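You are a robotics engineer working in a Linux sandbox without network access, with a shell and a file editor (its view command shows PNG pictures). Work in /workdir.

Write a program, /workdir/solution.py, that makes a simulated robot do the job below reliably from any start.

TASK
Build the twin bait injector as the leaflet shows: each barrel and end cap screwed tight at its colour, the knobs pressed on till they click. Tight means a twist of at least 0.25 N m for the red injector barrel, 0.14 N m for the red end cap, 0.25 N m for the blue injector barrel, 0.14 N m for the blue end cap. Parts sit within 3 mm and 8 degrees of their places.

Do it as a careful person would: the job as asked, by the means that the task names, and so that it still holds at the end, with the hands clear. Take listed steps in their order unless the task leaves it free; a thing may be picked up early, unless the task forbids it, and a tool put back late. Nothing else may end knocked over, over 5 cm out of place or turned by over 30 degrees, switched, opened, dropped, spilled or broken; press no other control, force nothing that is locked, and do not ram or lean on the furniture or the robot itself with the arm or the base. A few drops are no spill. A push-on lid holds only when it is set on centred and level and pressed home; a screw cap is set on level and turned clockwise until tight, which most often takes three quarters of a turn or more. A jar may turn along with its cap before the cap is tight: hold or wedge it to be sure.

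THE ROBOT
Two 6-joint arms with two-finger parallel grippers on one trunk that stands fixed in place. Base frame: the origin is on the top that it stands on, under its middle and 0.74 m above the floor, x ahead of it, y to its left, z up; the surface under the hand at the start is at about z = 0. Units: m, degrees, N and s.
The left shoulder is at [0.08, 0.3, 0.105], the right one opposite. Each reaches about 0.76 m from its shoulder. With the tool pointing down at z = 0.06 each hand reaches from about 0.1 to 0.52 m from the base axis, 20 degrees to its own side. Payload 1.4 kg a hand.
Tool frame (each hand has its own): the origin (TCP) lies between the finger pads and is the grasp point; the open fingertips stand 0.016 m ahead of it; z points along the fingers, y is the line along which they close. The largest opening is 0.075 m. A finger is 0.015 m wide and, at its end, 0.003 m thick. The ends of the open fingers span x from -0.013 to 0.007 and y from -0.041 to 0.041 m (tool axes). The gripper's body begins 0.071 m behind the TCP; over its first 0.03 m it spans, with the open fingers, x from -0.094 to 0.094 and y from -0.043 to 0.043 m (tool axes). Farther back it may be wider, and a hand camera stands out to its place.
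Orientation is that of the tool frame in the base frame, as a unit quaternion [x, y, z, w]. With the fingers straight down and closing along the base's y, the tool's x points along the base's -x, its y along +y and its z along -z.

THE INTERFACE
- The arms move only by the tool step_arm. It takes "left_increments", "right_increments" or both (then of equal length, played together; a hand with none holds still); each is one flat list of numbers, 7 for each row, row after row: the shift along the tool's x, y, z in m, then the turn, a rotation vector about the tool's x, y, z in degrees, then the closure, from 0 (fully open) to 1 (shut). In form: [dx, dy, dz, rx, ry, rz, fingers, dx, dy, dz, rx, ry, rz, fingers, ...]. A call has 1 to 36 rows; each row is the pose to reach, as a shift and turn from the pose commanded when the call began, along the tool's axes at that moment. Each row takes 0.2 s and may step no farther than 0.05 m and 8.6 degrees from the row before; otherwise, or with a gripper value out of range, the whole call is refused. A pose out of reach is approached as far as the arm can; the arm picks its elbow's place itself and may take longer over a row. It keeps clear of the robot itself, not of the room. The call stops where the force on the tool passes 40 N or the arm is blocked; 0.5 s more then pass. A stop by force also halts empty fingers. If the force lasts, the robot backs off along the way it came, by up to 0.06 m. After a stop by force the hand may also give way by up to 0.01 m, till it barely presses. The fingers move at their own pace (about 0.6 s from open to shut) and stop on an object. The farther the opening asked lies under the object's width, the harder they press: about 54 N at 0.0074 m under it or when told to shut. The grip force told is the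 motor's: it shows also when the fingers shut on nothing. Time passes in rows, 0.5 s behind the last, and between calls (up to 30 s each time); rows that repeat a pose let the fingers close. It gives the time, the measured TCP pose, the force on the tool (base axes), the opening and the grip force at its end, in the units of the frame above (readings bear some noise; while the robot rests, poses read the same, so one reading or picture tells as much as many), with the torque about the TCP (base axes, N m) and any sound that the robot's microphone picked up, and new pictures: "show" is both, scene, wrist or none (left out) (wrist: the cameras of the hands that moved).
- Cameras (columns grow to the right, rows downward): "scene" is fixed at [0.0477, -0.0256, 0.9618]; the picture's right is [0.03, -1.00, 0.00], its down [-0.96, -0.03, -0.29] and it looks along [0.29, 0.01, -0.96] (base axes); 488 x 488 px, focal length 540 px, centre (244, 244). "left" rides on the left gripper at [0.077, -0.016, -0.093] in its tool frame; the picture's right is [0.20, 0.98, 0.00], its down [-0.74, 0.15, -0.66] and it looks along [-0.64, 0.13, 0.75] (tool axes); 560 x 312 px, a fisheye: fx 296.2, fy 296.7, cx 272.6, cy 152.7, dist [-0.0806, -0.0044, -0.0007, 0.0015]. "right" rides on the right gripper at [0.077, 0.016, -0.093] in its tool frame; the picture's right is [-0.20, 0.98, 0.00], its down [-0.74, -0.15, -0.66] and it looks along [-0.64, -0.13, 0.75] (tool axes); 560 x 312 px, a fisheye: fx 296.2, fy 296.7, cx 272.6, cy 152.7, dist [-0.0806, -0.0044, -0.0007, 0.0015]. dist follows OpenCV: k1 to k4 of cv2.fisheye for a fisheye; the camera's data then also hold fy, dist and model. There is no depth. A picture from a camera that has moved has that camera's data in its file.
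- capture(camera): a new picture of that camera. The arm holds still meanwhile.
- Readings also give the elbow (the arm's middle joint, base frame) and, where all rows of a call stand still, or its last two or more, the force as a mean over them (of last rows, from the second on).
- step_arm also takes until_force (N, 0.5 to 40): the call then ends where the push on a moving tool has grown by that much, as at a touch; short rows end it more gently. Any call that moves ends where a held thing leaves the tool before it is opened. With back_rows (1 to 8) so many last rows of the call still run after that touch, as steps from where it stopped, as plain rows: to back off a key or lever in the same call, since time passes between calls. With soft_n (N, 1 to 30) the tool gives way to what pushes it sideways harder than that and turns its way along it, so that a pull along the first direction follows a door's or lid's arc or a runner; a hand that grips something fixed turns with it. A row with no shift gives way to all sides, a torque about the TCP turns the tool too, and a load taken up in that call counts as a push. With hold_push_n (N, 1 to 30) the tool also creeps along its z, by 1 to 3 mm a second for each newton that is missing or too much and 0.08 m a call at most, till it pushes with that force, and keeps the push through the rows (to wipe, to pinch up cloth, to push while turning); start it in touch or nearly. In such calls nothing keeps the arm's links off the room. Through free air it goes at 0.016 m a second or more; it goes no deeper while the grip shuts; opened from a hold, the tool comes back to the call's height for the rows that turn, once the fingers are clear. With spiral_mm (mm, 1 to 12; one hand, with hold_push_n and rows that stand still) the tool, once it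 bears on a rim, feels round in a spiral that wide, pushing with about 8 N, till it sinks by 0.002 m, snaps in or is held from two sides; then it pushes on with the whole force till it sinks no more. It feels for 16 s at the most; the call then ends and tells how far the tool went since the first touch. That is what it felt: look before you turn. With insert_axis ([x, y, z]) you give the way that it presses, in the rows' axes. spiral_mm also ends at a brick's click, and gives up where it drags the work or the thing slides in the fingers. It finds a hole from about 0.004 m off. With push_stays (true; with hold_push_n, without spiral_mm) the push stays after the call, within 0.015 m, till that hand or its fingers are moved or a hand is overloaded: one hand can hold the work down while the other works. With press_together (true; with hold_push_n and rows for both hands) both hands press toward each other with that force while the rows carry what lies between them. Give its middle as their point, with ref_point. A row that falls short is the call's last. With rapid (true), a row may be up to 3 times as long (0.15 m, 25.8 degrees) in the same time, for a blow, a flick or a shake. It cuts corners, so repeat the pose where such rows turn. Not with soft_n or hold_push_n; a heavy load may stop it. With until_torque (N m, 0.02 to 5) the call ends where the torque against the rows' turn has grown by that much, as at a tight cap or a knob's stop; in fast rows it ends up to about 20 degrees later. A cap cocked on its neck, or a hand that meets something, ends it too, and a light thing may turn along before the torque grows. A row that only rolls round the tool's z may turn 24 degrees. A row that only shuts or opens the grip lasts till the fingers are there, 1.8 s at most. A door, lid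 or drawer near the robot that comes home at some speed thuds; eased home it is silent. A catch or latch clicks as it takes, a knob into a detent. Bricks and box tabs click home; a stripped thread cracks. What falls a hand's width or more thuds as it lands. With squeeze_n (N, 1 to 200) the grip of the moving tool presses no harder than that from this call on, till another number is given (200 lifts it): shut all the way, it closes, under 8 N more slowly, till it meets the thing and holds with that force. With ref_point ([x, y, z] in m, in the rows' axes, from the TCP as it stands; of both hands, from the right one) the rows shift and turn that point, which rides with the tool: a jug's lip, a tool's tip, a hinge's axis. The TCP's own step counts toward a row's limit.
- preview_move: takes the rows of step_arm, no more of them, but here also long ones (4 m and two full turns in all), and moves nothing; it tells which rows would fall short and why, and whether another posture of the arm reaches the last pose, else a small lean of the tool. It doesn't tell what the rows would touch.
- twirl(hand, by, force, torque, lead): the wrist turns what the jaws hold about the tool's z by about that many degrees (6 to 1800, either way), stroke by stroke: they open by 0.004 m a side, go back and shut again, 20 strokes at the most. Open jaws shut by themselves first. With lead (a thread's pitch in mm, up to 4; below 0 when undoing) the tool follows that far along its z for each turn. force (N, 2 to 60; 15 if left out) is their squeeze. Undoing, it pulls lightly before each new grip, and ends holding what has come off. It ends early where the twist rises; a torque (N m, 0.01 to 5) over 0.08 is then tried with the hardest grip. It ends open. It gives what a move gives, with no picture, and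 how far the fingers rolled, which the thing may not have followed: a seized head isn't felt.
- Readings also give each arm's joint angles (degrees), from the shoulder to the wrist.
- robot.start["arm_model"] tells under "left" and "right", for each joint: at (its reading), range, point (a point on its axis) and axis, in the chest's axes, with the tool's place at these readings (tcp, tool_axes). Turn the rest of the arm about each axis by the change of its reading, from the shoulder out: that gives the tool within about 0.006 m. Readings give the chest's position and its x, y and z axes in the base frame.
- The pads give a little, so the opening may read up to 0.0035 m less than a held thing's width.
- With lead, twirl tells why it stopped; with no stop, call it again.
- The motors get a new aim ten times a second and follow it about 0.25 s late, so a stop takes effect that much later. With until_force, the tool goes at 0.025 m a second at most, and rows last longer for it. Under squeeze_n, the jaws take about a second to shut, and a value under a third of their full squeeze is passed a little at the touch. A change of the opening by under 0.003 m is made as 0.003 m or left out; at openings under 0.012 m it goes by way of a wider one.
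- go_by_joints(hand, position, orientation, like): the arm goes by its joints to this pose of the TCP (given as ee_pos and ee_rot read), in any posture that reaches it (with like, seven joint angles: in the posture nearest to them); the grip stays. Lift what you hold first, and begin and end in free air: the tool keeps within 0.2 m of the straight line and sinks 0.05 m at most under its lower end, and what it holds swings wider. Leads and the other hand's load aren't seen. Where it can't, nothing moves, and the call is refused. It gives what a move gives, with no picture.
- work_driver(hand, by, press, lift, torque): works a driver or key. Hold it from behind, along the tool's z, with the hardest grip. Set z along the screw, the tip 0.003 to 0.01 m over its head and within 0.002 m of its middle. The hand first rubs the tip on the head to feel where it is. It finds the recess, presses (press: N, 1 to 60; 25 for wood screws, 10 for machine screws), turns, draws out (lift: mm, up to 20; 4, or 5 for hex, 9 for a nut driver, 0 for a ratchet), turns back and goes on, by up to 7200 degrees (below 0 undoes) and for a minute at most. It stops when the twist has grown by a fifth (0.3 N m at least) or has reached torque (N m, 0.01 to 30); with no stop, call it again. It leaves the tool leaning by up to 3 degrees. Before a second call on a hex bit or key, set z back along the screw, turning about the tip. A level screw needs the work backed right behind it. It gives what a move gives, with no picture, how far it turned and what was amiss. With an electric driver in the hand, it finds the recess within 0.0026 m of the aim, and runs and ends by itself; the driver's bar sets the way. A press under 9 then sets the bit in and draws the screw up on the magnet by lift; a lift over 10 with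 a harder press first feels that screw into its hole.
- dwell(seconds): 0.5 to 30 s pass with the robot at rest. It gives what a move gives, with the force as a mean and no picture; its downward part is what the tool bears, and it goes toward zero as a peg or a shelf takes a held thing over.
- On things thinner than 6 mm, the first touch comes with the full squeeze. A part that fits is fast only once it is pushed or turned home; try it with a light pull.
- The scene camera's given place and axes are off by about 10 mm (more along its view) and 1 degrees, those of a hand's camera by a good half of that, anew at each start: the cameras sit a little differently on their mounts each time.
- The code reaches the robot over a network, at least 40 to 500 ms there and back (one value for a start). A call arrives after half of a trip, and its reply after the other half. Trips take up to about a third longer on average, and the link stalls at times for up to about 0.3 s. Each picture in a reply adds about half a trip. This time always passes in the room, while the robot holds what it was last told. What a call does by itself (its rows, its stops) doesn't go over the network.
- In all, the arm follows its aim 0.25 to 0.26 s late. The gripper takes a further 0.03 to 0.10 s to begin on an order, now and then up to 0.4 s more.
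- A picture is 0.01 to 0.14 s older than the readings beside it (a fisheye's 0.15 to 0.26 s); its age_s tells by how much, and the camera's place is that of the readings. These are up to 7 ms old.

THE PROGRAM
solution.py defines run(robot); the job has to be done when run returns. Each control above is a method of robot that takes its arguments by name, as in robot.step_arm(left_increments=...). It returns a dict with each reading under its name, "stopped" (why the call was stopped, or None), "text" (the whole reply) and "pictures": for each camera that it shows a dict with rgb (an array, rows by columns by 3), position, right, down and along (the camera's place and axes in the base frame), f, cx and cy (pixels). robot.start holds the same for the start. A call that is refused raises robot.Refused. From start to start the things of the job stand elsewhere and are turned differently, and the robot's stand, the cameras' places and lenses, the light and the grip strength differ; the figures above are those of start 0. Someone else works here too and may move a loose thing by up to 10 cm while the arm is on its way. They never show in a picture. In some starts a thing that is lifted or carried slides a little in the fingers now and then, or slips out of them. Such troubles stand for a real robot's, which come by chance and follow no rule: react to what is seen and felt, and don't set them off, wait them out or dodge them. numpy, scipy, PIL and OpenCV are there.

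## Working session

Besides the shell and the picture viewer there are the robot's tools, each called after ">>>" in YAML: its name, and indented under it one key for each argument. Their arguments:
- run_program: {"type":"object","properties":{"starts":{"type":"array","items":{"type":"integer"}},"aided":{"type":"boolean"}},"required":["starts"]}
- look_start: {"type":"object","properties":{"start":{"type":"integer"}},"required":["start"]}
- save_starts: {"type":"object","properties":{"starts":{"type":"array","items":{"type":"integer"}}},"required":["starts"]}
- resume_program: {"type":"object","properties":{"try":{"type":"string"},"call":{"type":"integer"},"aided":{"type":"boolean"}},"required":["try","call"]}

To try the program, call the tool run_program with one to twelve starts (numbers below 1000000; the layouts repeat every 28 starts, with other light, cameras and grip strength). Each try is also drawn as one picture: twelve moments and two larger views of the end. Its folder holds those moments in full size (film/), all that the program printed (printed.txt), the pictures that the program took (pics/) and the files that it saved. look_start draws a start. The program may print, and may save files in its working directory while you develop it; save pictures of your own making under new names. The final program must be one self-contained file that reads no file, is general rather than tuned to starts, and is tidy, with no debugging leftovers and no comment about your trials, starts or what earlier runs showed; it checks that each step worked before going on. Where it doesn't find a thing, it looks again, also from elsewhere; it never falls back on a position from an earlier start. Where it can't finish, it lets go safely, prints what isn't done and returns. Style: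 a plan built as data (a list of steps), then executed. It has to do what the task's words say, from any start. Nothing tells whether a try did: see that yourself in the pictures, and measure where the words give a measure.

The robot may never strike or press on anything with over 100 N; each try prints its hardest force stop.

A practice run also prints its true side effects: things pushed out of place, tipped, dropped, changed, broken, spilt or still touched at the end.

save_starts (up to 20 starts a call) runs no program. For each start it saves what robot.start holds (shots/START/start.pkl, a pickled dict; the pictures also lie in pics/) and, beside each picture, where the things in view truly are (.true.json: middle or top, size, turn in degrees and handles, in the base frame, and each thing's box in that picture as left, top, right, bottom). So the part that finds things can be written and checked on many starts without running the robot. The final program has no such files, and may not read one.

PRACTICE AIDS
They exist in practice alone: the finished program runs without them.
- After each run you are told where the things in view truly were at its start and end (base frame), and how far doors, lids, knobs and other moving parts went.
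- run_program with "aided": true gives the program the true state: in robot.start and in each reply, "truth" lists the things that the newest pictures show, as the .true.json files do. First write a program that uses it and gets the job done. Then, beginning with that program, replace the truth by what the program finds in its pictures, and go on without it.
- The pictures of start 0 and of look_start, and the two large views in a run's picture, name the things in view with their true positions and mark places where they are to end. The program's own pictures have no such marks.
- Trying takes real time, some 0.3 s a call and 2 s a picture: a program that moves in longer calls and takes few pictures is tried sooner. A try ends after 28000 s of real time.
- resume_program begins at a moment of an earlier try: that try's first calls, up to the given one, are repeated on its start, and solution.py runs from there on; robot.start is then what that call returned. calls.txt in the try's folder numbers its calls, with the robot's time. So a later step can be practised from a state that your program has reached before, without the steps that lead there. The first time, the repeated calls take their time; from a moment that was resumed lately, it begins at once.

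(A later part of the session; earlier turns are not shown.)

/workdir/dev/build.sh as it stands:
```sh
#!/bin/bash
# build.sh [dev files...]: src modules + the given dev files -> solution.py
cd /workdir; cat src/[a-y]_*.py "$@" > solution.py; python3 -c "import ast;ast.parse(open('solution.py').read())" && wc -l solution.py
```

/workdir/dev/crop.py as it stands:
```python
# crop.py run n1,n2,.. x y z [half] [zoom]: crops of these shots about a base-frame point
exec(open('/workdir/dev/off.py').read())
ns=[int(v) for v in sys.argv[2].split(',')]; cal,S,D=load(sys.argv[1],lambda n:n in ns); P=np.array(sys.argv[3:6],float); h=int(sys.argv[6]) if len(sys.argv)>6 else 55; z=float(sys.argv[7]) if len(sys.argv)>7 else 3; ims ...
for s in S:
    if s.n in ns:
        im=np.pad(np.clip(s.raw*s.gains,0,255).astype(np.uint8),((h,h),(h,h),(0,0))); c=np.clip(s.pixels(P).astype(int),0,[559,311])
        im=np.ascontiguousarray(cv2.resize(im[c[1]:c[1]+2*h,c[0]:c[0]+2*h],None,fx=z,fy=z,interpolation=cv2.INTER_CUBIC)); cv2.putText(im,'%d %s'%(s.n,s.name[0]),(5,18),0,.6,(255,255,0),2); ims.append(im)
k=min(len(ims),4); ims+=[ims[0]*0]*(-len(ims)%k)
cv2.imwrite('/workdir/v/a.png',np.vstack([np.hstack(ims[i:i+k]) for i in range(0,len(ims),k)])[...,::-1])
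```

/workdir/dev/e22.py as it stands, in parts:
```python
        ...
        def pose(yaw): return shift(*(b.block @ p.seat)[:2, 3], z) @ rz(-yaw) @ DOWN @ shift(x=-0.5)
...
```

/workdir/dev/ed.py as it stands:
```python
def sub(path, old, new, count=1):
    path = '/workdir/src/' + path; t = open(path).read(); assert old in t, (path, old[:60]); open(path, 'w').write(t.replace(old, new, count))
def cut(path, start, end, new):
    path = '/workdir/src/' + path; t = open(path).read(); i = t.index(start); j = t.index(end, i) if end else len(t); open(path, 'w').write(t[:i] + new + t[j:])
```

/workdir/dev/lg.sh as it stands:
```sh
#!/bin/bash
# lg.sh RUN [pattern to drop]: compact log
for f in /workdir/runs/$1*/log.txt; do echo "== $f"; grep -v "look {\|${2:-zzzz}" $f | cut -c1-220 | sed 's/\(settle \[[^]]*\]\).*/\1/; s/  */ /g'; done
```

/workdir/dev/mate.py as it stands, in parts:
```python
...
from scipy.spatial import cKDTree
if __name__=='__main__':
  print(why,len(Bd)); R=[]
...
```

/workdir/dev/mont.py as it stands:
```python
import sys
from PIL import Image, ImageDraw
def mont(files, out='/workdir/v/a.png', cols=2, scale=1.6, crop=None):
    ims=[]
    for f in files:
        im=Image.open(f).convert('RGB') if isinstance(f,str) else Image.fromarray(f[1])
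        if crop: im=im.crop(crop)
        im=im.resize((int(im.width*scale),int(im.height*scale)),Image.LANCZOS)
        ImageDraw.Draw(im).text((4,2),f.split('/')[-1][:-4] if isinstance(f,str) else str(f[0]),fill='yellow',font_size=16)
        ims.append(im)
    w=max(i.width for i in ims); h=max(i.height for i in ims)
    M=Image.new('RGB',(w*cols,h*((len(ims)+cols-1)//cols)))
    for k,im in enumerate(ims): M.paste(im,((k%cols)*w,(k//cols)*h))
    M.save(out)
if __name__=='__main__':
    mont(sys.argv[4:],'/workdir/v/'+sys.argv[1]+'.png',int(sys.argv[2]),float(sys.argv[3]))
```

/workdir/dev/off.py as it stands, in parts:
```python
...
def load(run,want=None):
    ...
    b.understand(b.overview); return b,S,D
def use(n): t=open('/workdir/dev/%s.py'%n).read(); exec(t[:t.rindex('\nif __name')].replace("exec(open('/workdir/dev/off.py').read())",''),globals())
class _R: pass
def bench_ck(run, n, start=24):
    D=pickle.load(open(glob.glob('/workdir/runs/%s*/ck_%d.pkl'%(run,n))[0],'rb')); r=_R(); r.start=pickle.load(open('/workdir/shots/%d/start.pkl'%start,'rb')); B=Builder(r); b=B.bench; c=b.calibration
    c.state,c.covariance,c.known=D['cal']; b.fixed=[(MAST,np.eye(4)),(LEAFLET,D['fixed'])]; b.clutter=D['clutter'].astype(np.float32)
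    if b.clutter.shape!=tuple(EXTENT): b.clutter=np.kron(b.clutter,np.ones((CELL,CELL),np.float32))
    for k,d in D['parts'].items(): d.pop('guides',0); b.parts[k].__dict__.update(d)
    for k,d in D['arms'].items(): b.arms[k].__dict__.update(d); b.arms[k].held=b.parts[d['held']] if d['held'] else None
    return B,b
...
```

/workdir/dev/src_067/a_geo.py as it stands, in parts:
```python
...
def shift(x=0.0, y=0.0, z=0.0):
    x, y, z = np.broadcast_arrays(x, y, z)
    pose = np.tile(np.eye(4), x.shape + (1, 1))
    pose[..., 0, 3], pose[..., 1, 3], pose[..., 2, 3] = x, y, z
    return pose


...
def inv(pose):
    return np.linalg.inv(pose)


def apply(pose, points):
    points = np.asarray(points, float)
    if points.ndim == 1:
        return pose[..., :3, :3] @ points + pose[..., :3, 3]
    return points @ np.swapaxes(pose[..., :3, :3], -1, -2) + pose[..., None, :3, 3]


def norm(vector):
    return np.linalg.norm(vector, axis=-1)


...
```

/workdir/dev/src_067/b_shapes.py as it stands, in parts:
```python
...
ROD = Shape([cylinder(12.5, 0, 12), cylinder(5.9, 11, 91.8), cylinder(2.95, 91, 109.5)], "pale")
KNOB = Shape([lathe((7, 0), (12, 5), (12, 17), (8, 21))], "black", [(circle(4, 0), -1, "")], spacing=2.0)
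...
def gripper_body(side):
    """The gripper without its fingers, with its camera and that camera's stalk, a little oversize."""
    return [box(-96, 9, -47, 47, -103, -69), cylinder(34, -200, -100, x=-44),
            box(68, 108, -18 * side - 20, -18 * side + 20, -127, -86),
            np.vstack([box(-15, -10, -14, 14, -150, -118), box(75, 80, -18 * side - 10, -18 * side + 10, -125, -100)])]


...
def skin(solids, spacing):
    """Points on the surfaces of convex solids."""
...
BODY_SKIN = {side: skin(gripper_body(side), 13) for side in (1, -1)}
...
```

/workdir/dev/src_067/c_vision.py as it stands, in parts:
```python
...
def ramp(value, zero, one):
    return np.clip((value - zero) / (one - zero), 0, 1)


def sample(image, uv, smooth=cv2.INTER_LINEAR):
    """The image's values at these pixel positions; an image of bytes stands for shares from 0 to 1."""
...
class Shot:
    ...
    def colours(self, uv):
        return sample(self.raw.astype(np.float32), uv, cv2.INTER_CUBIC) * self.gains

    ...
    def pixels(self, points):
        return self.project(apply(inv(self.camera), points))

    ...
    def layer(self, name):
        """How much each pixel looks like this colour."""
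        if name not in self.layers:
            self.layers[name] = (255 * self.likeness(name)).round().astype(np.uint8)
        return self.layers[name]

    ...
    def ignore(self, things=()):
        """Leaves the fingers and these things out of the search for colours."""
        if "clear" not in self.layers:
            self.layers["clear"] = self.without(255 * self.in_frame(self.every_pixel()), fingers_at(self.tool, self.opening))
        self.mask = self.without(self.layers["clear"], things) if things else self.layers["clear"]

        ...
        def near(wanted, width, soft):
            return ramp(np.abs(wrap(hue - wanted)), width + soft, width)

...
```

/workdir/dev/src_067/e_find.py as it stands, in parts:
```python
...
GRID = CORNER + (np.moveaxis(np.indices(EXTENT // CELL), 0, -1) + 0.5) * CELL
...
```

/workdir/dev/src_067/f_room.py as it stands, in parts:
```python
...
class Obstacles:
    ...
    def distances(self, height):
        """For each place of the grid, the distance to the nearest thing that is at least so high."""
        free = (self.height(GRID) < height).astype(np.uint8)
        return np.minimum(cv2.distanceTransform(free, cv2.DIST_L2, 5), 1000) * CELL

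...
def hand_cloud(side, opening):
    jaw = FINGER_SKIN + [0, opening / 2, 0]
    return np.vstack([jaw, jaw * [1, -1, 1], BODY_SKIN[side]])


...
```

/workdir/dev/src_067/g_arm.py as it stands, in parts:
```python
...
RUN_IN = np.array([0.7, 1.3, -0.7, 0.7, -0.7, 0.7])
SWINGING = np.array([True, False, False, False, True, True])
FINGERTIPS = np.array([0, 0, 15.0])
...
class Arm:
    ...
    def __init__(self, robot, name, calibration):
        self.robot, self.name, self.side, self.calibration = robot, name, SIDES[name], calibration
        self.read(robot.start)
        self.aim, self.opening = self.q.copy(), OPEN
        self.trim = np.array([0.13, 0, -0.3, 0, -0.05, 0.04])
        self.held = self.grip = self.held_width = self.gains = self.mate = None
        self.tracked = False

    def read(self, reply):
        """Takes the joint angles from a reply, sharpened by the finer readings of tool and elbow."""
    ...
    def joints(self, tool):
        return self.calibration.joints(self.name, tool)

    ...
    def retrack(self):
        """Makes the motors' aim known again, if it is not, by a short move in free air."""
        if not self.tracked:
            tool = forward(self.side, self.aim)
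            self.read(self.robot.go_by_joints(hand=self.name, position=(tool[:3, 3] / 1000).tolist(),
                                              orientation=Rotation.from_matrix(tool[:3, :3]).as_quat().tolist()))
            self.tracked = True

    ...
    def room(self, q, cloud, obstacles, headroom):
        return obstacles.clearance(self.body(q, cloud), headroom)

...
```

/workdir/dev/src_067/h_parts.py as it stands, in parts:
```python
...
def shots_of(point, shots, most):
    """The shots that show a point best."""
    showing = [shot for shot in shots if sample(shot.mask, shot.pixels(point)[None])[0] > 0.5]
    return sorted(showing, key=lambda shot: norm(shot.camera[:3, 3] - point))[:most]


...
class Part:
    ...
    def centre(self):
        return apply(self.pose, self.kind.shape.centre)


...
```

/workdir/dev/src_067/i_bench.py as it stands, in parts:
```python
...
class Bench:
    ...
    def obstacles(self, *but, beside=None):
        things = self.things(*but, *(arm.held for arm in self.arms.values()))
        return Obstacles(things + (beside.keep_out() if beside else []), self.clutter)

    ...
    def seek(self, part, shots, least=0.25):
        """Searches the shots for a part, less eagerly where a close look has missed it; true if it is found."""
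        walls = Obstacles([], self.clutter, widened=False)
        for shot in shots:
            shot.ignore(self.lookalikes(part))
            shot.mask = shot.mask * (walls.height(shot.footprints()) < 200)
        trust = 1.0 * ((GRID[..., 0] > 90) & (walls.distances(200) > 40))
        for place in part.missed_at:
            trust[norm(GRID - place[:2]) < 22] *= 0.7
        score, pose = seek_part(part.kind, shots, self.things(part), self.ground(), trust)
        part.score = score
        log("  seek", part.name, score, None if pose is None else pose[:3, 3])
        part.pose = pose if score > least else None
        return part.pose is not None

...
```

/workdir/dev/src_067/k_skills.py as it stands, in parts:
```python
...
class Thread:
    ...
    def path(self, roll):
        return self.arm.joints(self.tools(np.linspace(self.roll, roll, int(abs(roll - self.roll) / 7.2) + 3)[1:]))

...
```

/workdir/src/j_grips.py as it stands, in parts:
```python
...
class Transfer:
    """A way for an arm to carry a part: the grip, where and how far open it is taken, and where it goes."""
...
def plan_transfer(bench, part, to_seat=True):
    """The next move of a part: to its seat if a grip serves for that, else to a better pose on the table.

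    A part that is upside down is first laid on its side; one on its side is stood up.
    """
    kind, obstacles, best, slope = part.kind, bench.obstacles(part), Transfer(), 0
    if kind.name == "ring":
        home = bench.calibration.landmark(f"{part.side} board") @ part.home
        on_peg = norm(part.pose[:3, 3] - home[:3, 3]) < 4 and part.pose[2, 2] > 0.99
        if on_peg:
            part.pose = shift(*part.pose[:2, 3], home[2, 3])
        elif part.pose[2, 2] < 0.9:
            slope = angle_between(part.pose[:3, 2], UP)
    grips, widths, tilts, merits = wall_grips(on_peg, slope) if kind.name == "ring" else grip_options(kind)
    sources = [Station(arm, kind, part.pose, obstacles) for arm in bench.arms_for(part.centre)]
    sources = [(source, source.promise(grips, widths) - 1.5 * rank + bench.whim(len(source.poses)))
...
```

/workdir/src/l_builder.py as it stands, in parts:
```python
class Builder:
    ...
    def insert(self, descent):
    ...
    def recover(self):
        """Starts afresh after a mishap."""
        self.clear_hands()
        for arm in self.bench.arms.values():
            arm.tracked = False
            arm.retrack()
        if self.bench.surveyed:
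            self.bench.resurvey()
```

```bash
cd /workdir; cat > /tmp/t.py <<'EOF'
exec(open('/workdir/dev/off.py').read())
def log(*a): print(*a)
B,b=bench_ck('067_start85',801)
cal,S,D=load('067_start85',lambda n:n<=50 or 806<n<=845)
P=np.array([342,-148,20.]); ims=[]
for grp in ([s for s in S if 8<s.n<=50],[s for s in S if s.n>806]):
    for s in grp: s.ignore()
    sh=shots_of(P,grp,5); print([s.n for s in sh])
    for s in sh:
        h=40; im=np.pad(np.clip(s.raw*s.gains,0,255).astype(np.uint8),((h,h),(h,h),(0,0))); c=np.clip(s.pixels(P).astype(int),0,[559,311]); L=np.pad(s.layer('black'),h)
        a=im[c[1]:c[1]+2*h,c[0]:c[0]+2*h]; l=np.repeat(L[c[1]:c[1]+2*h,c[0]:c[0]+2*h,None],3,2).astype(np.uint8)
        ims.append(cv2.resize(np.vstack([a,l]),None,fx=2,fy=2,interpolation=cv2.INTER_CUBIC))
cv2.imwrite('/workdir/v/a.png',np.hstack(ims)[...,::-1]); print(KNOB.colour)
EOF
python3 /tmp/t.py; grep -n '"black"' -B3 -A3 src/c_vision.py | cut -c1-200 | head -50; grep -n "^KNOB" -A3 src/b_shapes.py
```

```text
[37, 39, 41, 49, 43]
[842, 840, 834, 844, 817]
black
140-        if name == "paper":
141-            return ramp(saturation, 0.26, 0.18) * ramp(value, 70, 100)
142-        plain = ramp(saturation, 0.24, 0.13)
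143:        if name in ("black", "dark"):
144:            brightest = 80 if name == "black" else 110
145-            return np.maximum(plain * ramp(value, brightest + 25, brightest),
146-                              near(35, 30, 30) * ramp(saturation, 0.65, 0.55) * ramp(value, 62, 45))
147-        greenish = near(135, 32, 14) * ramp(saturation, 0.08, 0.15)
137:KNOB = Shape([lathe((7, 0), (12, 5), (12, 17), (8, 21))], "black", [(circle(4, 0), -1, "")], spacing=2.0)
138-BRACE = Shape([np.vstack([cylinder(22, 0, 8, x=x) for x in (-34, 34)])], "dark",
139-              [(circle(17.15, z, x=x), facing, "") for x in (-34, 34) for z, facing in ((8, 1), (0, -1))])
140-LINK = Shape([box(-46, 46, -9.9, 9.9, 0, 8)], "pale",
```

View /workdir/v/a.png

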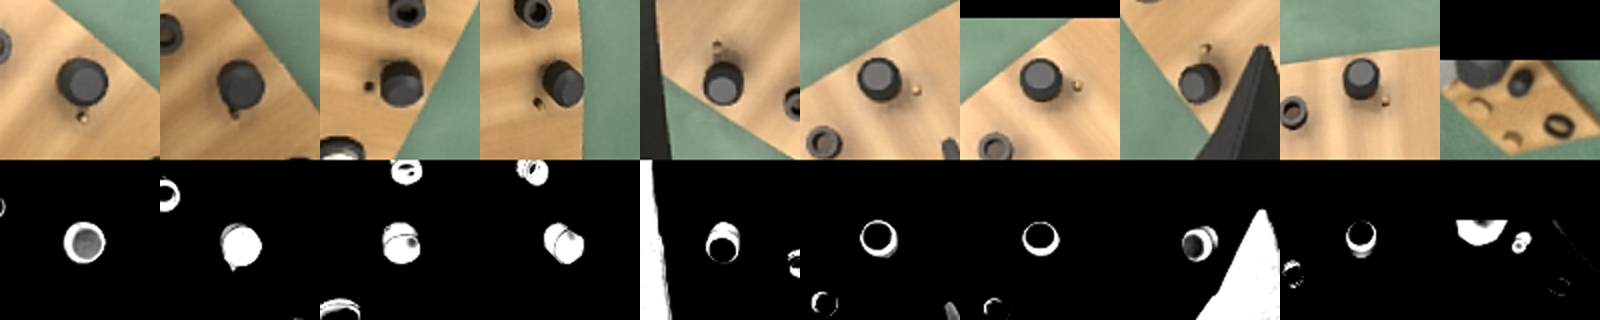

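```bash
cd /workdir; sed -n 112,160p src/c_vision.py | cut -c1-190; cat >> /tmp/t.py <<'EOF'
for s in S:
    s.ignore()
    if sample(s.mask,s.pixels(np.array([342,-148,33.]))[None])[0]>.5: print(s.n,s.name[0],np.round(s.colours(s.pixels(np.array([[342,-148,33.]])))[0]),end='; ')
EOF
python3 /tmp/t.py | tail -1; grep -h "seek knob" runs/06[47]*/log.txt | awk '$1==50 {printf "%s ", $8}'; ls runs | wc -l; ls -d runs/0[456]* | wc -l
```

```text
        self.mask = self.without(self.layers["clear"], things) if things else self.layers["clear"]

    def likeness(self, name):
        rgb = cv2.GaussianBlur((self.raw * self.gains).astype(np.float32), (0, 0), 0.7)
        hue, saturation, value = cv2.split(cv2.cvtColor(rgb + 2, cv2.COLOR_RGB2HSV))

        def near(wanted, width, soft):
            return ramp(np.abs(wrap(hue - wanted)), width + soft, width)

        if name == "table":
            return near(135, 32, 14) * ramp(saturation, 0.11, 0.19)
        if name == "off table":
            return 1 - self.likeness("table")
        if name == "wood":
            return near(34, 12, 14) * ramp(saturation, 0.22, 0.34) * ramp(saturation, 0.76, 0.66)
        if name == "brass":
            return np.max([near(52, 13, 5) * ramp(saturation, 0.52, 0.64), near(35, 8, 4) * ramp(saturation, 0.74, 0.82),
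                           near(55, 9, 5) * ramp(saturation, 0.25, 0.4) * ramp(value, 170, 210)], 0)
        if name == "orange":
            return near(18, 5, 5) * ramp(saturation, 0.52, 0.66)
        if name == "red":
            return near(358, 9, 7) * ramp(saturation, 0.3, 0.55)
        if name == "blue":
            return near(228, 14, 7) * ramp(saturation, 0.3, 0.55)
        if name == "red patch":
            return near(357, 14, 12) * ramp(saturation, 0.25, 0.5)
        if name == "blue patch":
            return near(220, 16, 14) * ramp(saturation, 0.25, 0.5)
        if name == "paper":
            return ramp(saturation, 0.26, 0.18) * ramp(value, 70, 100)
        plain = ramp(saturation, 0.24, 0.13)
        if name in ("black", "dark"):
            brightest = 80 if name == "black" else 110
            return np.maximum(plain * ramp(value, brightest + 25, brightest),
                              near(35, 30, 30) * ramp(saturation, 0.65, 0.55) * ramp(value, 62, 45))
        greenish = near(135, 32, 14) * ramp(saturation, 0.08, 0.15)
        return plain * ramp(value, 55, 85) * (1 - greenish * (name == "pale"))

    def visible_edges(self, shape, view, others):
        """The shape's edge samples in sight, and which of them border on the background."""
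        eye = inv(view)[:3, 3]
        sight = eye - shape.points
        one, two = np.sum(shape.one * sight, 1) > 0, np.sum(shape.two * sight, 1) > 0
        chosen = np.flatnonzero((one != two) | (one & two & shape.sharp))
        chosen = chosen[self.in_frame(self.project(apply(view, shape.points[chosen])))]
        chosen = chosen[~shape.hides(shape.points[chosen], eye, grow=-0.15)]
        for other, other_view in others:
            local = inv(other_view) @ view
            middle = apply(other_view, other.centre)
black
0.71 0.5 0.46 0.63 0.45 0.31 0.88 0.27 0.44 0.43 0.7 0.82 0.7 0.7 0.86 0.77 0.83 0.48 0.5 0.67 0.92 0.54 0.73 0.36 118
66Traceback (most recent call last):
  File "/tmp/t.py", line 15, in <module>
    s.ignore()
    ~~~~~~~~^^
  File "/workdir/src/c_vision.py", line 111, in ignore
    self.layers["clear"] = self.without(255 * self.in_frame(self.every_pixel()), fingers_at(self.tool, self.opening))
                                                                                 ~~~~~~~~~~^^^^^^^^^^^^^^^^^^^^^^^^^
  File "/workdir/src/b_shapes.py", line 155, in fingers_at
    return [(shape, tool @ shift(y=side * opening / 2)) for side, shape in FINGERS.items()]
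                    ~~~~~^~~~~~~~~~~~~~~~~~~~~~~~~~~~~
ValueError: matmul: Input operand 0 does not have enough dimensions (has 0, gufunc core with signature (n?,k),(k,m?)->(n?,m?) requires 1)
```

```bash
cd /workdir; nproc; ls runs/*/ck_50.pkl | wc -l; cat > dev/knobs.py <<'EOF'
import os; os.environ['OMP_NUM_THREADS']=os.environ['OPENBLAS_NUM_THREADS']='1'
exec(open('/workdir/dev/off.py').read())
from multiprocessing import Pool
def log(*a): pass
cv2.setNumThreads(1)
KIND=sys.argv[1]
def one(f):
    run=f.split('/')[-2]
    try:
        B,b=bench_ck(run,50); cal,S,D=load(run,lambda n:n<=50)
    except Exception as e: return run+' ERR '+repr(e)[:50]
    S=[s for s in S if s.n>10 and np.ndim(getattr(s,'tool',None))==2][-20:]
    T={}
    for s in S:
        for t in s.truth or []:
            if KIND in t['name'] and 'size' in t and 'centre' in t: T[tuple(round(v*50) for v in t['centre'][:2])]=np.array(t['centre'])*1000
    b.clutter*=0; P=[p for p in b.parts.values() if p.kind.name==KIND]; out=[]
    for p in P: p.pose=None
    for p in P:
        b.seek(p,S)
        d=min([norm(p.centre[:2]-t[:2]) for t in T.values()],default=-1) if p.pose is not None else 999
        out.append(('%.2f'%p.score)+('' if d<15 else '!%s'%(None if p.pose is None else p.centre[:2].astype(int))))
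    return run[4:].replace('start','')+':'+','.join(out)
if __name__=='__main__':
    with Pool(os.cpu_count()) as pool: R=pool.map(one,sorted(glob.glob('/workdir/runs/*/ck_50.pkl'))[-int(sys.argv[2]):],1)
    print('  '.join(R)); print('misses',sum(r.count('!') for r in R),'of',2*len(R))
EOF
time python3 dev/knobs.py knob 40
```

```text
2
38
0:0.65,0.86  13:0.91![ 385 -276],0.78  11:0.90,0.21!None  24:0.82,0.37![ 681 -187]  1:0.65,0.40![ 738 -102]  4:0.52,0.44  6:0.80,0.79  7:0.78,0.77  30:0.70,0.45  33:0.77,0.74  34:0.72,0.72  37:0.86,0.84  058_start40 ERR FileNotFoundError(2, 'No such file or directory')  33:0.77,0.74  34:0.71,0.80  56:0.64,0.86  58:0.50![ 700 -419],0.74  59:0.43![ 757 -155],0.38![ 759 -185]  61:0.66,0.70  64:0.50![ 742 -263],0.71  65:0.87,0.82  69:0.86![ 383 -276],0.91  72:0.70,0.87  75:0.50![ 747 -150],0.59  81:0.71,0.71  82:0.81,0.81  101:0.71,0.50![ 752 -461]  102:0.46![ 687 -271],0.63  104:0.45![ 740 -347],0.31![ 737 -373]  85:0.88,0.27![718 -87]  88:0.44,0.43  90:0.70,0.82  91:0.70,0.70  94:0.86,0.77  95:0.83,0.48![ 739 -283]  96:0.50![ 742 -270],0.67  98:0.92,0.54  99:0.75,0.36
misses 17 of 76
real	2m3.228s
user	3m58.537s
sys	0m1.150s
```

```bash
cd /workdir; cat > /tmp/e.py <<'EOF'
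import sys; sys.path.insert(0,'/workdir/dev')
from ed import *
sub('i_bench.py','''        trust = 1.0 * ((GRID[..., 0] > 90) & (walls.distances(200) > 40))
''','''        trust = ramp(norm(np.abs(GRID) - [60, 300]), 680, 560) * ((GRID[..., 0] > 90) & (walls.distances(200) > 40))
''')
sub('j_grips.py','''    kind, obstacles, best, slope = part.kind, bench.obstacles(part), Transfer(), 0
''','''    kind, obstacles, best, slope = part.kind, bench.obstacles(part), Transfer(), 0
    part.pose = shift(z=max(0.3 - apply(part.pose, kind.rim)[:, 2].min(), 0)) @ part.pose
''')
EOF
python3 /tmp/e.py; python3 dev/knobs.py knob 40; sed -i 's/brightest = 80 if name == "black" else 110/brightest = 110 if name == "black" else 110/' src/c_vision.py; python3 dev/knobs.py knob 40;  sed -i 's/brightest = 110 if name == "black" else 110/brightest = 135 if name == "black" else 110/' src/c_vision.py; python3 dev/knobs.py knob 40
```

```text
0:0.65,0.86  13:0.91![ 385 -276],0.78  11:0.90,0.75  24:0.82,0.50  1:0.65,0.72  4:0.52,0.44  6:0.80,0.79  7:0.78,0.77  30:0.70,0.47![ 581 -382]  33:0.77,0.74  34:0.72,0.72  37:0.86,0.84  058_start40 ERR FileNotFoundError(2, 'No such file or directory')  33:0.77,0.74  34:0.71,0.80  56:0.64,0.86  58:0.74,0.84  59:0.65,0.52  61:0.66,0.70  64:0.71,0.79  65:0.87,0.82  69:0.86![ 383 -276],0.91  72:0.70,0.87  75:0.59,0.52  81:0.71,0.71  82:0.81,0.81  101:0.71,0.62  102:0.63,0.59  104:0.67,0.43  85:0.88,0.53  88:0.44,0.43  90:0.70,0.82  91:0.70,0.70  94:0.86,0.77  95:0.83,0.82  96:0.67,0.81  98:0.92,0.54  99:0.75,0.36
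misses 3 of 76
0:0.64,0.65  13:0.65![ 385 -277],0.73  11:0.80,0.72  24:0.92,0.52  1:0.70,0.71  4:0.51,0.43  6:0.74,0.66  7:0.72,0.73  30:0.74,0.53  33:0.69,0.61  34:0.74,0.74  37:0.80,0.69  058_start40 ERR FileNotFoundError(2, 'No such file or directory')  33:0.68,0.61  34:0.74,0.74  56:0.64,0.65  58:0.73,0.84  59:0.65,0.52  61:0.70,0.57  64:0.75,0.72  65:0.81,0.69  69:0.67![ 383 -275],0.85  72:0.73,0.60  75:0.57,0.53  81:0.71,0.76  82:0.80,0.77  101:0.61,0.47![ 280 -737]  102:0.45![ 450 -685],0.45![ 348 -683]  104:0.63,0.35![ 301 -678]  85:0.81,0.57  88:0.49,0.47  90:0.66,0.75  91:0.64,0.67  94:0.78,0.60  95:0.77,0.80  96:0.78,0.45![ 449 -683]  98:0.81,0.55  99:0.79,0.46
misses 7 of 76
0:0.61,0.63  13:0.63![ 385 -277],0.77  11:0.79,0.50![ 479 -704]  24:0.86,0.49![ 296 -637]  1:0.47![ 251 -592],0.46![ 322 -598]  4:0.37![ 304 -770],0.34![ 378 -760]  6:0.46![412   3],0.42![ 351 -595]  7:0.71,0.48![ 287 -688]  30:0.72,0.53  33:0.66,0.54  34:0.46![ 467 -603],0.43![ 543 -602]  37:0.79,0.77  058_start40 ERR FileNotFoundError(2, 'No such file or directory')  33:0.65,0.53  34:0.47![ 458 -600],0.44![ 209 -595]  56:0.51![ 333 -642],0.50![ 378 -642]  58:0.73,0.84  59:0.43![ 290 -601],0.40![ 282 -639]  61:0.54,0.48![ 283 -594]  64:0.48![ 515 -595],0.44![ 344 -596]  65:0.78,0.65  69:0.65![ 383 -275],0.80  72:0.47![ 465 -710],0.76  75:0.45![ 291 -598],0.47![ 256 -593]  81:0.43![ 271 -647],0.46![ 302 -649]  82:0.51![ 513 -585],0.48![ 230 -592]  101:0.71,0.48![ 209 -743]  102:0.52![ 458 -698],0.47![ 312 -688]  104:0.45![ 312 -694],0.50![ 274 -692]  85:0.81,0.42![ 262 -614]  88:0.41![ 311 -772],0.43![ 368 -775]  90:0.43![ 341 -598],0.35![ 302 -616]  91:0.69,0.46![ 364 -693]  94:0.77,0.59  95:0.50![ 110 -702],0.48![ 338 -700]  96:0.73,0.51![ 471 -703]  98:0.78,0.37![ 332 -772]  99:0.65,0.46
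misses 44 of 76
```

```bash
cd /workdir; cat > /tmp/e.py <<'EOF'
import sys; sys.path.insert(0,'/workdir/dev')
from ed import *
cut('c_vision.py','''            brightest = 135''','''        greenish =''','''            brightest = 80 if name == "black" else 110
            matt = np.maximum(plain * ramp(value, brightest + 25, brightest),
                              near(35, 30, 30) * ramp(saturation, 0.65, 0.55) * ramp(value, 62, 45))
            sheen = plain * ramp(value, 175, 150) * cv2.morphologyEx(matt, cv2.MORPH_CLOSE, np.ones((29, 29)))
            return np.maximum(matt, sheen * (name == "black"))
''')
EOF
python3 /tmp/e.py; python3 dev/knobs.py knob 40; cat > /tmp/t.py <<'EOF'
exec(open('/workdir/dev/off.py').read())
def log(*a): print(*a)
B,b=bench_ck('067_start85',801); p=b.parts['knob at blue']
for lo,hi in ((806,845),(845,883),(883,921),(925,964)):
    cal,S,D=load('067_start85',lambda n:lo<n<=hi); p.pose=None; b.seek(p,S)
EOF
python3 /tmp/t.py
```

```text
0:0.65,0.89  13:0.91![ 385 -276],0.86  11:0.89,0.75  24:0.93,0.52  1:0.72,0.73  4:0.51,0.43  6:0.78,0.71  7:0.78,0.76  30:0.75,0.52  33:0.76,0.75  34:0.77,0.70  37:0.85,0.84  058_start40 ERR FileNotFoundError(2, 'No such file or directory')  33:0.76,0.74  34:0.70,0.79  56:0.63,0.86  58:0.74,0.84  59:0.65,0.46  61:0.70,0.64  64:0.73,0.77  65:0.86,0.82  69:0.63![ 383 -275],0.89  72:0.70,0.87  75:0.59,0.56  81:0.77,0.80  82:0.76,0.80  101:0.70,0.62  102:0.63,0.57  104:0.67,0.43  85:0.86,0.58  88:0.47,0.47  90:0.71,0.81  91:0.72,0.65  94:0.84,0.77  95:0.82,0.82  96:0.81,0.68  98:0.89,0.55  99:0.76,0.46
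misses 2 of 76
  seek knob at blue 0.42770356460787146 [ 345.21 -139.3    27.65]
  seek knob at blue 0.4623793672803623 [ 350.45 -142.5    24.66]
  seek knob at blue 0.44395150482172785 [ 347.56 -140.13   26.86]
  seek knob at blue 0.44206393649549985 [ 344.06 -138.82   27.81]
```

```bash
cd /workdir; dev/lg.sh 067_start91 "guides" | sed -n '/STEP fit red barrel/,/TROUBLE/p' | head -14 | cut -c1-260; dev/lg.sh 067_start99 "guides" | sed -n '/STEP fit insert at red/,/CHECKPOINT/p' | head -30 | cut -c1-160
```

```text
 207 501 71 STEP fit red barrel
 212 516 73 inspect red barrel 2 0.79 0.57 [444.88 373.9 15.2 ] 79.95 -91.66
 212 516 80 plan red barrel left -6.56 False [330. 78. 0.5] [ 24.88 0. 33.23 -0. -130. -0. ]
 214 530 80 take red barrel 0.72 [0.3 0.06 0.39] [ 0.2 -0.34 -0.92]
 216 536 80 settle [2.16 0.71 1.24]
 217 539 80 settle [0.26 0.82 2.23]
 218 542 80 settle [ 0.26 0.79 -0.31]
 219 544 80 gripped 37.4 29.0 38.4 [-0.15 0. 0.78 0. -0.06 0. ]
 221 547 80 held 0.76 [ 0.4 0.23 0.2 0.46 -0.58 0.01]
 224 554 81 held 0.76 [-0.22 -0.08 0.12 0.14 -0.64 0.02]
 227 562 81 (short) , approached as far as the arm can: row 1 (row 1: the arm can't take that pose from this posture; short by 0.0 m and 3.0 degrees)
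right_ee_pos: [0.399
 227 562 81 TROUBLE fit red barrel Failure('the left arm fell short') 
 272 654 84 STEP fit red barrel
 62 154 37 STEP fit insert at red
 67 169 38 inspect insert at red 2 0.71 0.43 [360.98 115.74 12.2 ] 2.8 114.28
 67 169 39 plan insert at red left 1.29 True [208.47 -73.21 40.8 ] [ 1.81 0. 25.94 -0. -175. -0. ]
 69 176 39 TROUBLE fit insert at red Failure('the insert at red is not where it was') 
 112 262 43 seek insert at red 0.6 [410.86 102.22 10.29]
 112 262 43 STEP fit insert at red
 116 274 44 inspect insert at red 2 0.66 0.16 [410.16 103.29 12.05] 1.67 -107.98
 116 274 45 plan insert at red left 1.4 True [208.14 -73.12 40.8 ] [ 1.81 0. 25.94 -0. -175. -0. ]
 118 280 45 take insert at red 0.72 [ 0. -0. 0.] [-0.14 0.51 -0.41]
 120 286 45 settle [ 7.09 0.22 14.28]
 121 289 45 settle [ 6.56 1.77 14.12]
 121 289 45 (retrack) [-0. 1.46 1.04 0.41 -0. -0. ]
 123 293 45 settle [ 6.03 0.13 14.08]
 124 296 45 settle [ 5.88 0.09 14.03]
 125 300 45 gripped 5.5 18.2 17.8 [ -9.43 0. -13.56 0. 2.69 0. ]
 125 300 45 TROUBLE fit insert at red Failure('the insert at red was not gripped') 
 172 392 48 STEP fit insert at red
 176 404 49 inspect insert at red 2 0.72 0.34 [409.96 103.22 12.09] 2.08 136.1
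 176 404 50 plan insert at red left 1.87 True [208.14 -73.18 40.8 ] [ 0.5 0. 26. 0. 180. 0. ]
 178 409 51 take insert at red 0.55 [-0. 0. 0.] [-0.32 0.17 -0.3 ]
 180 414 51 settle [-4.23 0.46 -4.92]
 181 417 51 settle [-4.37 0.87 -4.94]
 182 420 51 settle [-3.03 0.86 -3.69]
 183 424 51 settle [-2.56 0.65 -2.1 ]
 184 426 51 gripped 16.8 15.4 17.8 [0.03 0. 2.13 0. 0.37 0. ]
 186 429 51 held 0.67 [-1.18 -0.2 -0.86 -0.12 5.36 0.01]
 191 442 51 held 0.75 [ 2.01 -0.33 -1.7 0.97 -6.82 0.05]
 193 447 51 settle [-1.83 0.28 -0.94]
 195 447 52 held 0.79 [ 0.33 0.62 0.06 -0.16 0.22 -0.01]
 196 451 52 settle [-0.4 -0.17 -0.57]
```

```bash
cd /workdir; python3 dev/crop.py 067_start99 114,116,118,178 410 103 25 110 1.7; python3 - <<'EOF'
import pickle
D=pickle.load(open('/workdir/runs/067_start99/shots.pkl','rb'))
for s in D['shots']:
    if s['n'] in (118,178):
        print(s['n'],[(t['name'][:12],[round(v*1000) for v in t['centre']],t.get('tilt')) for t in s['truth'] if 'centre' in t and abs(t['centre'][0]-.41)<.1 and abs(t['centre'][1]-.1)<.12])
EOF
```

```text
118 [('nozzle inser', [407, 108, 22], 0), ('seal ring', [334, 175, 23], 0), ('plunger rod', [456, 97, 67], 0), ('red injector', [457, 173, 55], 0), ('red end cap', [395, 174, 20], 0), ('push knob', [399, 33, 11], 0), ('injector par', [369, 137, 12], 0)]
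178 [('nozzle inser', [407, 108, 22], 0), ('seal ring', [335, 175, 23], 0), ('plunger rod', [456, 97, 67], 0), ('red injector', [457, 173, 55], 0), ('red end cap', [395, 174, 20], 0), ('push knob', [399, 33, 11], 0), ('injector par', [369, 137, 12], 0)]
```

View /workdir/v/a.png

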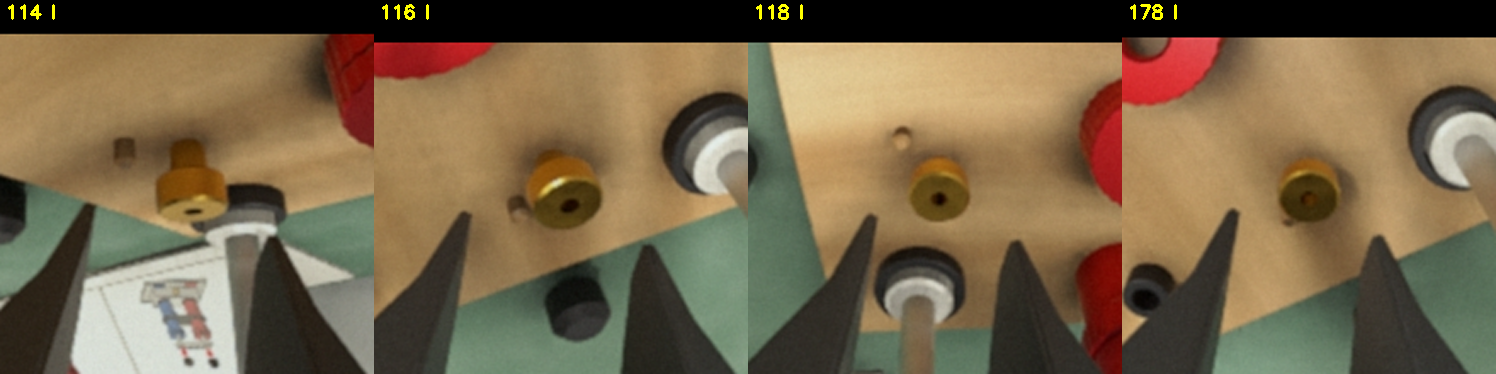

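```bash
cd /workdir; ls runs/067_start99/ck_*.pkl | sed 's/.*ck_//' | sort -n | head -3; sed -n 156,188p src/b_shapes.py | cut -c1-200; sed -n 1,63p src/f_room.py | cut -c1-170; cat > /tmp/t.py <<'EOF'
exec(open('/workdir/dev/off.py').read())
import os
n=sorted(int(f.split('_')[-1][:-4]) for f in glob.glob('/workdir/runs/067_start99/ck_*.pkl'))
for k in n[1:3]:
    B,b=bench_ck('067_start99',k); print(k,b.parts['rod at red'].pose[:3,3],b.parts['rod at red'].pose[:3,2])
cal,S,D=load('067_start99',lambda n:n==118); print(S[0].tool, S[0].opening)
EOF
python3 /tmp/t.py
```

```text
50.pkl
62.pkl
203.pkl


def gripper_body(side):
    """The gripper without its fingers, with its camera and that camera's stalk, a little oversize."""
    return [box(-96, 9, -47, 47, -103, -69), cylinder(34, -200, -100, x=-44),
            box(68, 108, -18 * side - 20, -18 * side + 20, -127, -86),
            np.vstack([box(-15, -10, -14, 14, -150, -118), box(75, 80, -18 * side - 10, -18 * side + 10, -125, -100)])]


def thinned(points, spacing):
    return points[np.unique((points / spacing).round(), axis=0, return_index=True)[1]]


def skin(solids, spacing):
    """Points on the surfaces of convex solids."""
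    points = []
    for solid in solids:
        hull = ConvexHull(solid)
        points += [solid[hull.vertices]]
        for a, b, c in solid[hull.simplices]:
            count = int(np.ceil(2 * max(norm(b - a), norm(c - a), norm(c - b)) / spacing))
            u, v = np.indices((count + 1, count + 1)).reshape(2, -1, 1) / count
            points.append((a + u * (b - a) + v * (c - a))[(u + v)[:, 0] <= 1])
    return thinned(np.vstack(points), spacing)


FINGER_SKIN = np.vstack([FINGER_TIP, skin([FINGER_TIP], 3.5), FINGER_ROOT, skin([FINGER_ROOT], 9)])
BODY_SKIN = {side: skin(gripper_body(side), 13) for side in (1, -1)}
BODIES = {side: Shape(gripper_body(side), edged=0) for side in (1, -1)}
KEEP_OUT = {1: Shape([box(-70, 70, -70, 70, 0, 264)], edged=0), 2: Shape([box(-40, 300, -70, 70, -20, 110)], edged=0),
            3: Shape([box(-75, 115, -75, 75, -130, 50)], edged=0),
            6: Shape([box(-132, 140, -82, 82, -280, -60), box(-50, 50, -65, 65, -60, 20)], edged=0)}
LINK_SKINS = {2: skin([box(20, 245, -36, 36, 20, 96)], 30), 3: skin([box(-42, 80, -42, 42, -112, 36)], 25)}


# ---------------------------------------------------------------- keeping clear


class Obstacles:
    """A height map of the table top, widened by each of several margins."""
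    MARGINS = (0, 1, 2, 4, 7, 11, 16)
    STEP = 0.05

    def __init__(self, things, clutter, widened=True):
        heights = clutter.copy()
        for shape, pose in things:
            for solid in shape.solids:
                self.draw(heights, apply(pose, solid) - [*CORNER, 0])
        self.maps = [np.ceil(heights / self.STEP).astype(np.uint16)]
        for step in np.diff(self.MARGINS) if widened else ():
            disc = norm(np.moveaxis(np.indices((2 * step + 1,) * 2), 0, -1) - step) < step + 0.3
            self.maps.append(cv2.dilate(self.maps[-1], disc.astype(np.uint8)))

    def draw(self, heights, corners):
        low = np.clip(corners[:, :2].min(0).astype(int), 0, EXTENT - 1)
        high = np.clip(corners[:, :2].max(0).astype(int) + 2, 1, EXTENT)
        patch = heights[low[0]:high[0], low[1]:high[1]]
        cells = np.argwhere(np.ones(patch.shape)) + low
        outline = ConvexHull(corners[:, :2]).equations
        inside = (cells @ outline[:, :2].T + outline[:, 2]).max(1) < 0.3
        roofs = np.unique(ConvexHull(corners).equations.round(4), axis=0)
        roofs = roofs[roofs[:, 2] > 0.02]
        top = (-(cells @ roofs[:, :2].T + roofs[:, 3] - 0.4) / roofs[:, 2]).min(1)
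        np.maximum(patch, (np.minimum(top, corners[:, 2].max()) * inside).reshape(patch.shape), out=patch)

    def cells(self, points):
        x, y = (np.clip(points[..., axis] - CORNER[axis] + 0.5, 0, EXTENT[axis] - 1).astype(np.int32)
                for axis in (0, 1))
        return x * EXTENT[1] + y

    def height(self, points, margin=0):
        return self.maps[self.MARGINS.index(margin)].ravel()[self.cells(points)] * self.STEP

    def distances(self, height):
        """For each place of the grid, the distance to the nearest thing that is at least so high."""
        free = (self.height(GRID) < height).astype(np.uint8)
        return np.minimum(cv2.distanceTransform(free, cv2.DIST_L2, 5), 1000) * CELL

    def clearance(self, clouds, headroom):
        """The sideways room of each cloud of points, when lowered by the headroom; -1 where it has none."""
        cells, z = self.cells(clouds).ravel(), (clouds[..., 2] - headroom).ravel() / self.STEP
        room, close = np.full(len(clouds), float(self.MARGINS[-1])), np.arange(len(cells))
        for heights, less in zip(self.maps[::-1], self.MARGINS[-2::-1] + (-1,)):
            close = close[z[close] < heights.ravel()[cells[close]]]
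            room[close // clouds.shape[1]] = less
        return room


def hand_cloud(side, opening):
    jaw = FINGER_SKIN + [0, opening / 2, 0]
    return np.vstack([jaw, jaw * [1, -1, 1], BODY_SKIN[side]])


def link_cloud(side, q):
    frames = chain(side, q)
    return np.concatenate([apply(frames[link], points) for link, points in LINK_SKINS.items()], -2)
62 [459.36  91.23  12.32] [-0.  0.  1.]
203 [458.28  90.97  12.71] [ 0. -0.  1.]
[[ -0.95   0.31   0.08 407.63]
 [  0.31   0.95  -0.03 104.78]
 [ -0.08  -0.    -1.    70.67]
 [  0.     0.     0.     1.  ]] 33.4
```

```bash
cd /workdir; cat > /tmp/e.py <<'EOF'
import sys; sys.path.insert(0,'/workdir/dev')
from ed import *
sub('b_shapes.py','''BODY_SKIN = {side: skin(gripper_body(side), 13) for side in (1, -1)}
''','''BODY_SKIN = {side: np.vstack([skin(gripper_body(side), 13), *(face_grid(solid, 6) for solid in gripper_body(side)[::2])])
             for side in (1, -1)}
''')
sub('b_shapes.py','''FINGER_SKIN = ''','''def face_grid(solid, spacing):
    """Points on the face of a box that looks along z, so close that no rod can stand up between them."""
    x, y = (np.linspace(low, high, int((high - low) / spacing) + 2) for low, high in zip(solid.min(0)[:2], solid.max(0)))
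    return np.array(list(product(x, y, [solid[:, 2].max()])))


FINGER_SKIN = ''')
sub('g_arm.py','''        self.trim = np.array([0.13, 0, -0.3, 0, -0.05, 0.04])
''','''        self.trim = TRIM
''')
sub('g_arm.py','''SWINGING =''','''TRIM = np.array([0.13, 0, -0.3, 0, -0.05, 0.04])
SWINGING =''')
sub('l_builder.py','''            arm.tracked = False
            arm.retrack()''','''            arm.tracked, arm.trim = False, TRIM
            arm.retrack()''')
EOF
python3 /tmp/e.py; cat > /tmp/t.py <<'EOF'
exec(open('/workdir/dev/off.py').read())
def log(*a): pass
print(len(BODY_SKIN[1]),len(FINGER_SKIN), ROD.solids[-1].max(0))
B,b=bench_ck('067_start99',62); p=b.parts['insert at red']; p.pose=shift(410.16,103.29,12.05); t0=time.time(); t=plan_transfer(b,p); print(t.merit,t.start@inv(t.grip),time.time()-t0)
cal,S,D=load('067_start99',lambda n:n==118); arm=b.arms['left']; print(arm.room(arm.joints((shift(z=-32)@S[0].tool)[None]),hand_cloud(1,34),b.obstacles(p),1.8))
EOF
python3 /tmp/t.py; grep -n "^import\|^from" src/a_geo.py
```

```text
888 384 [  2.98   2.98 109.5 ]
1.0097873633446346 [[  0.77   0.64   0.   409.78]
 [  0.64  -0.77   0.   102.97]
 [  0.     0.    -1.    37.05]
 [  0.     0.     0.     1.  ]] 0.7825644016265869
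[-1.]
5:from collections import Counter, namedtuple
6:from contextlib import suppress
7:from itertools import islice, product
9:import cv2
10:import numpy as np
11:from scipy.spatial import ConvexHull
12:from scipy.spatial.transform import Rotation
```

```bash
cd /workdir; dev/build.sh dev/rec.py
```

```text
2739 solution.py
```

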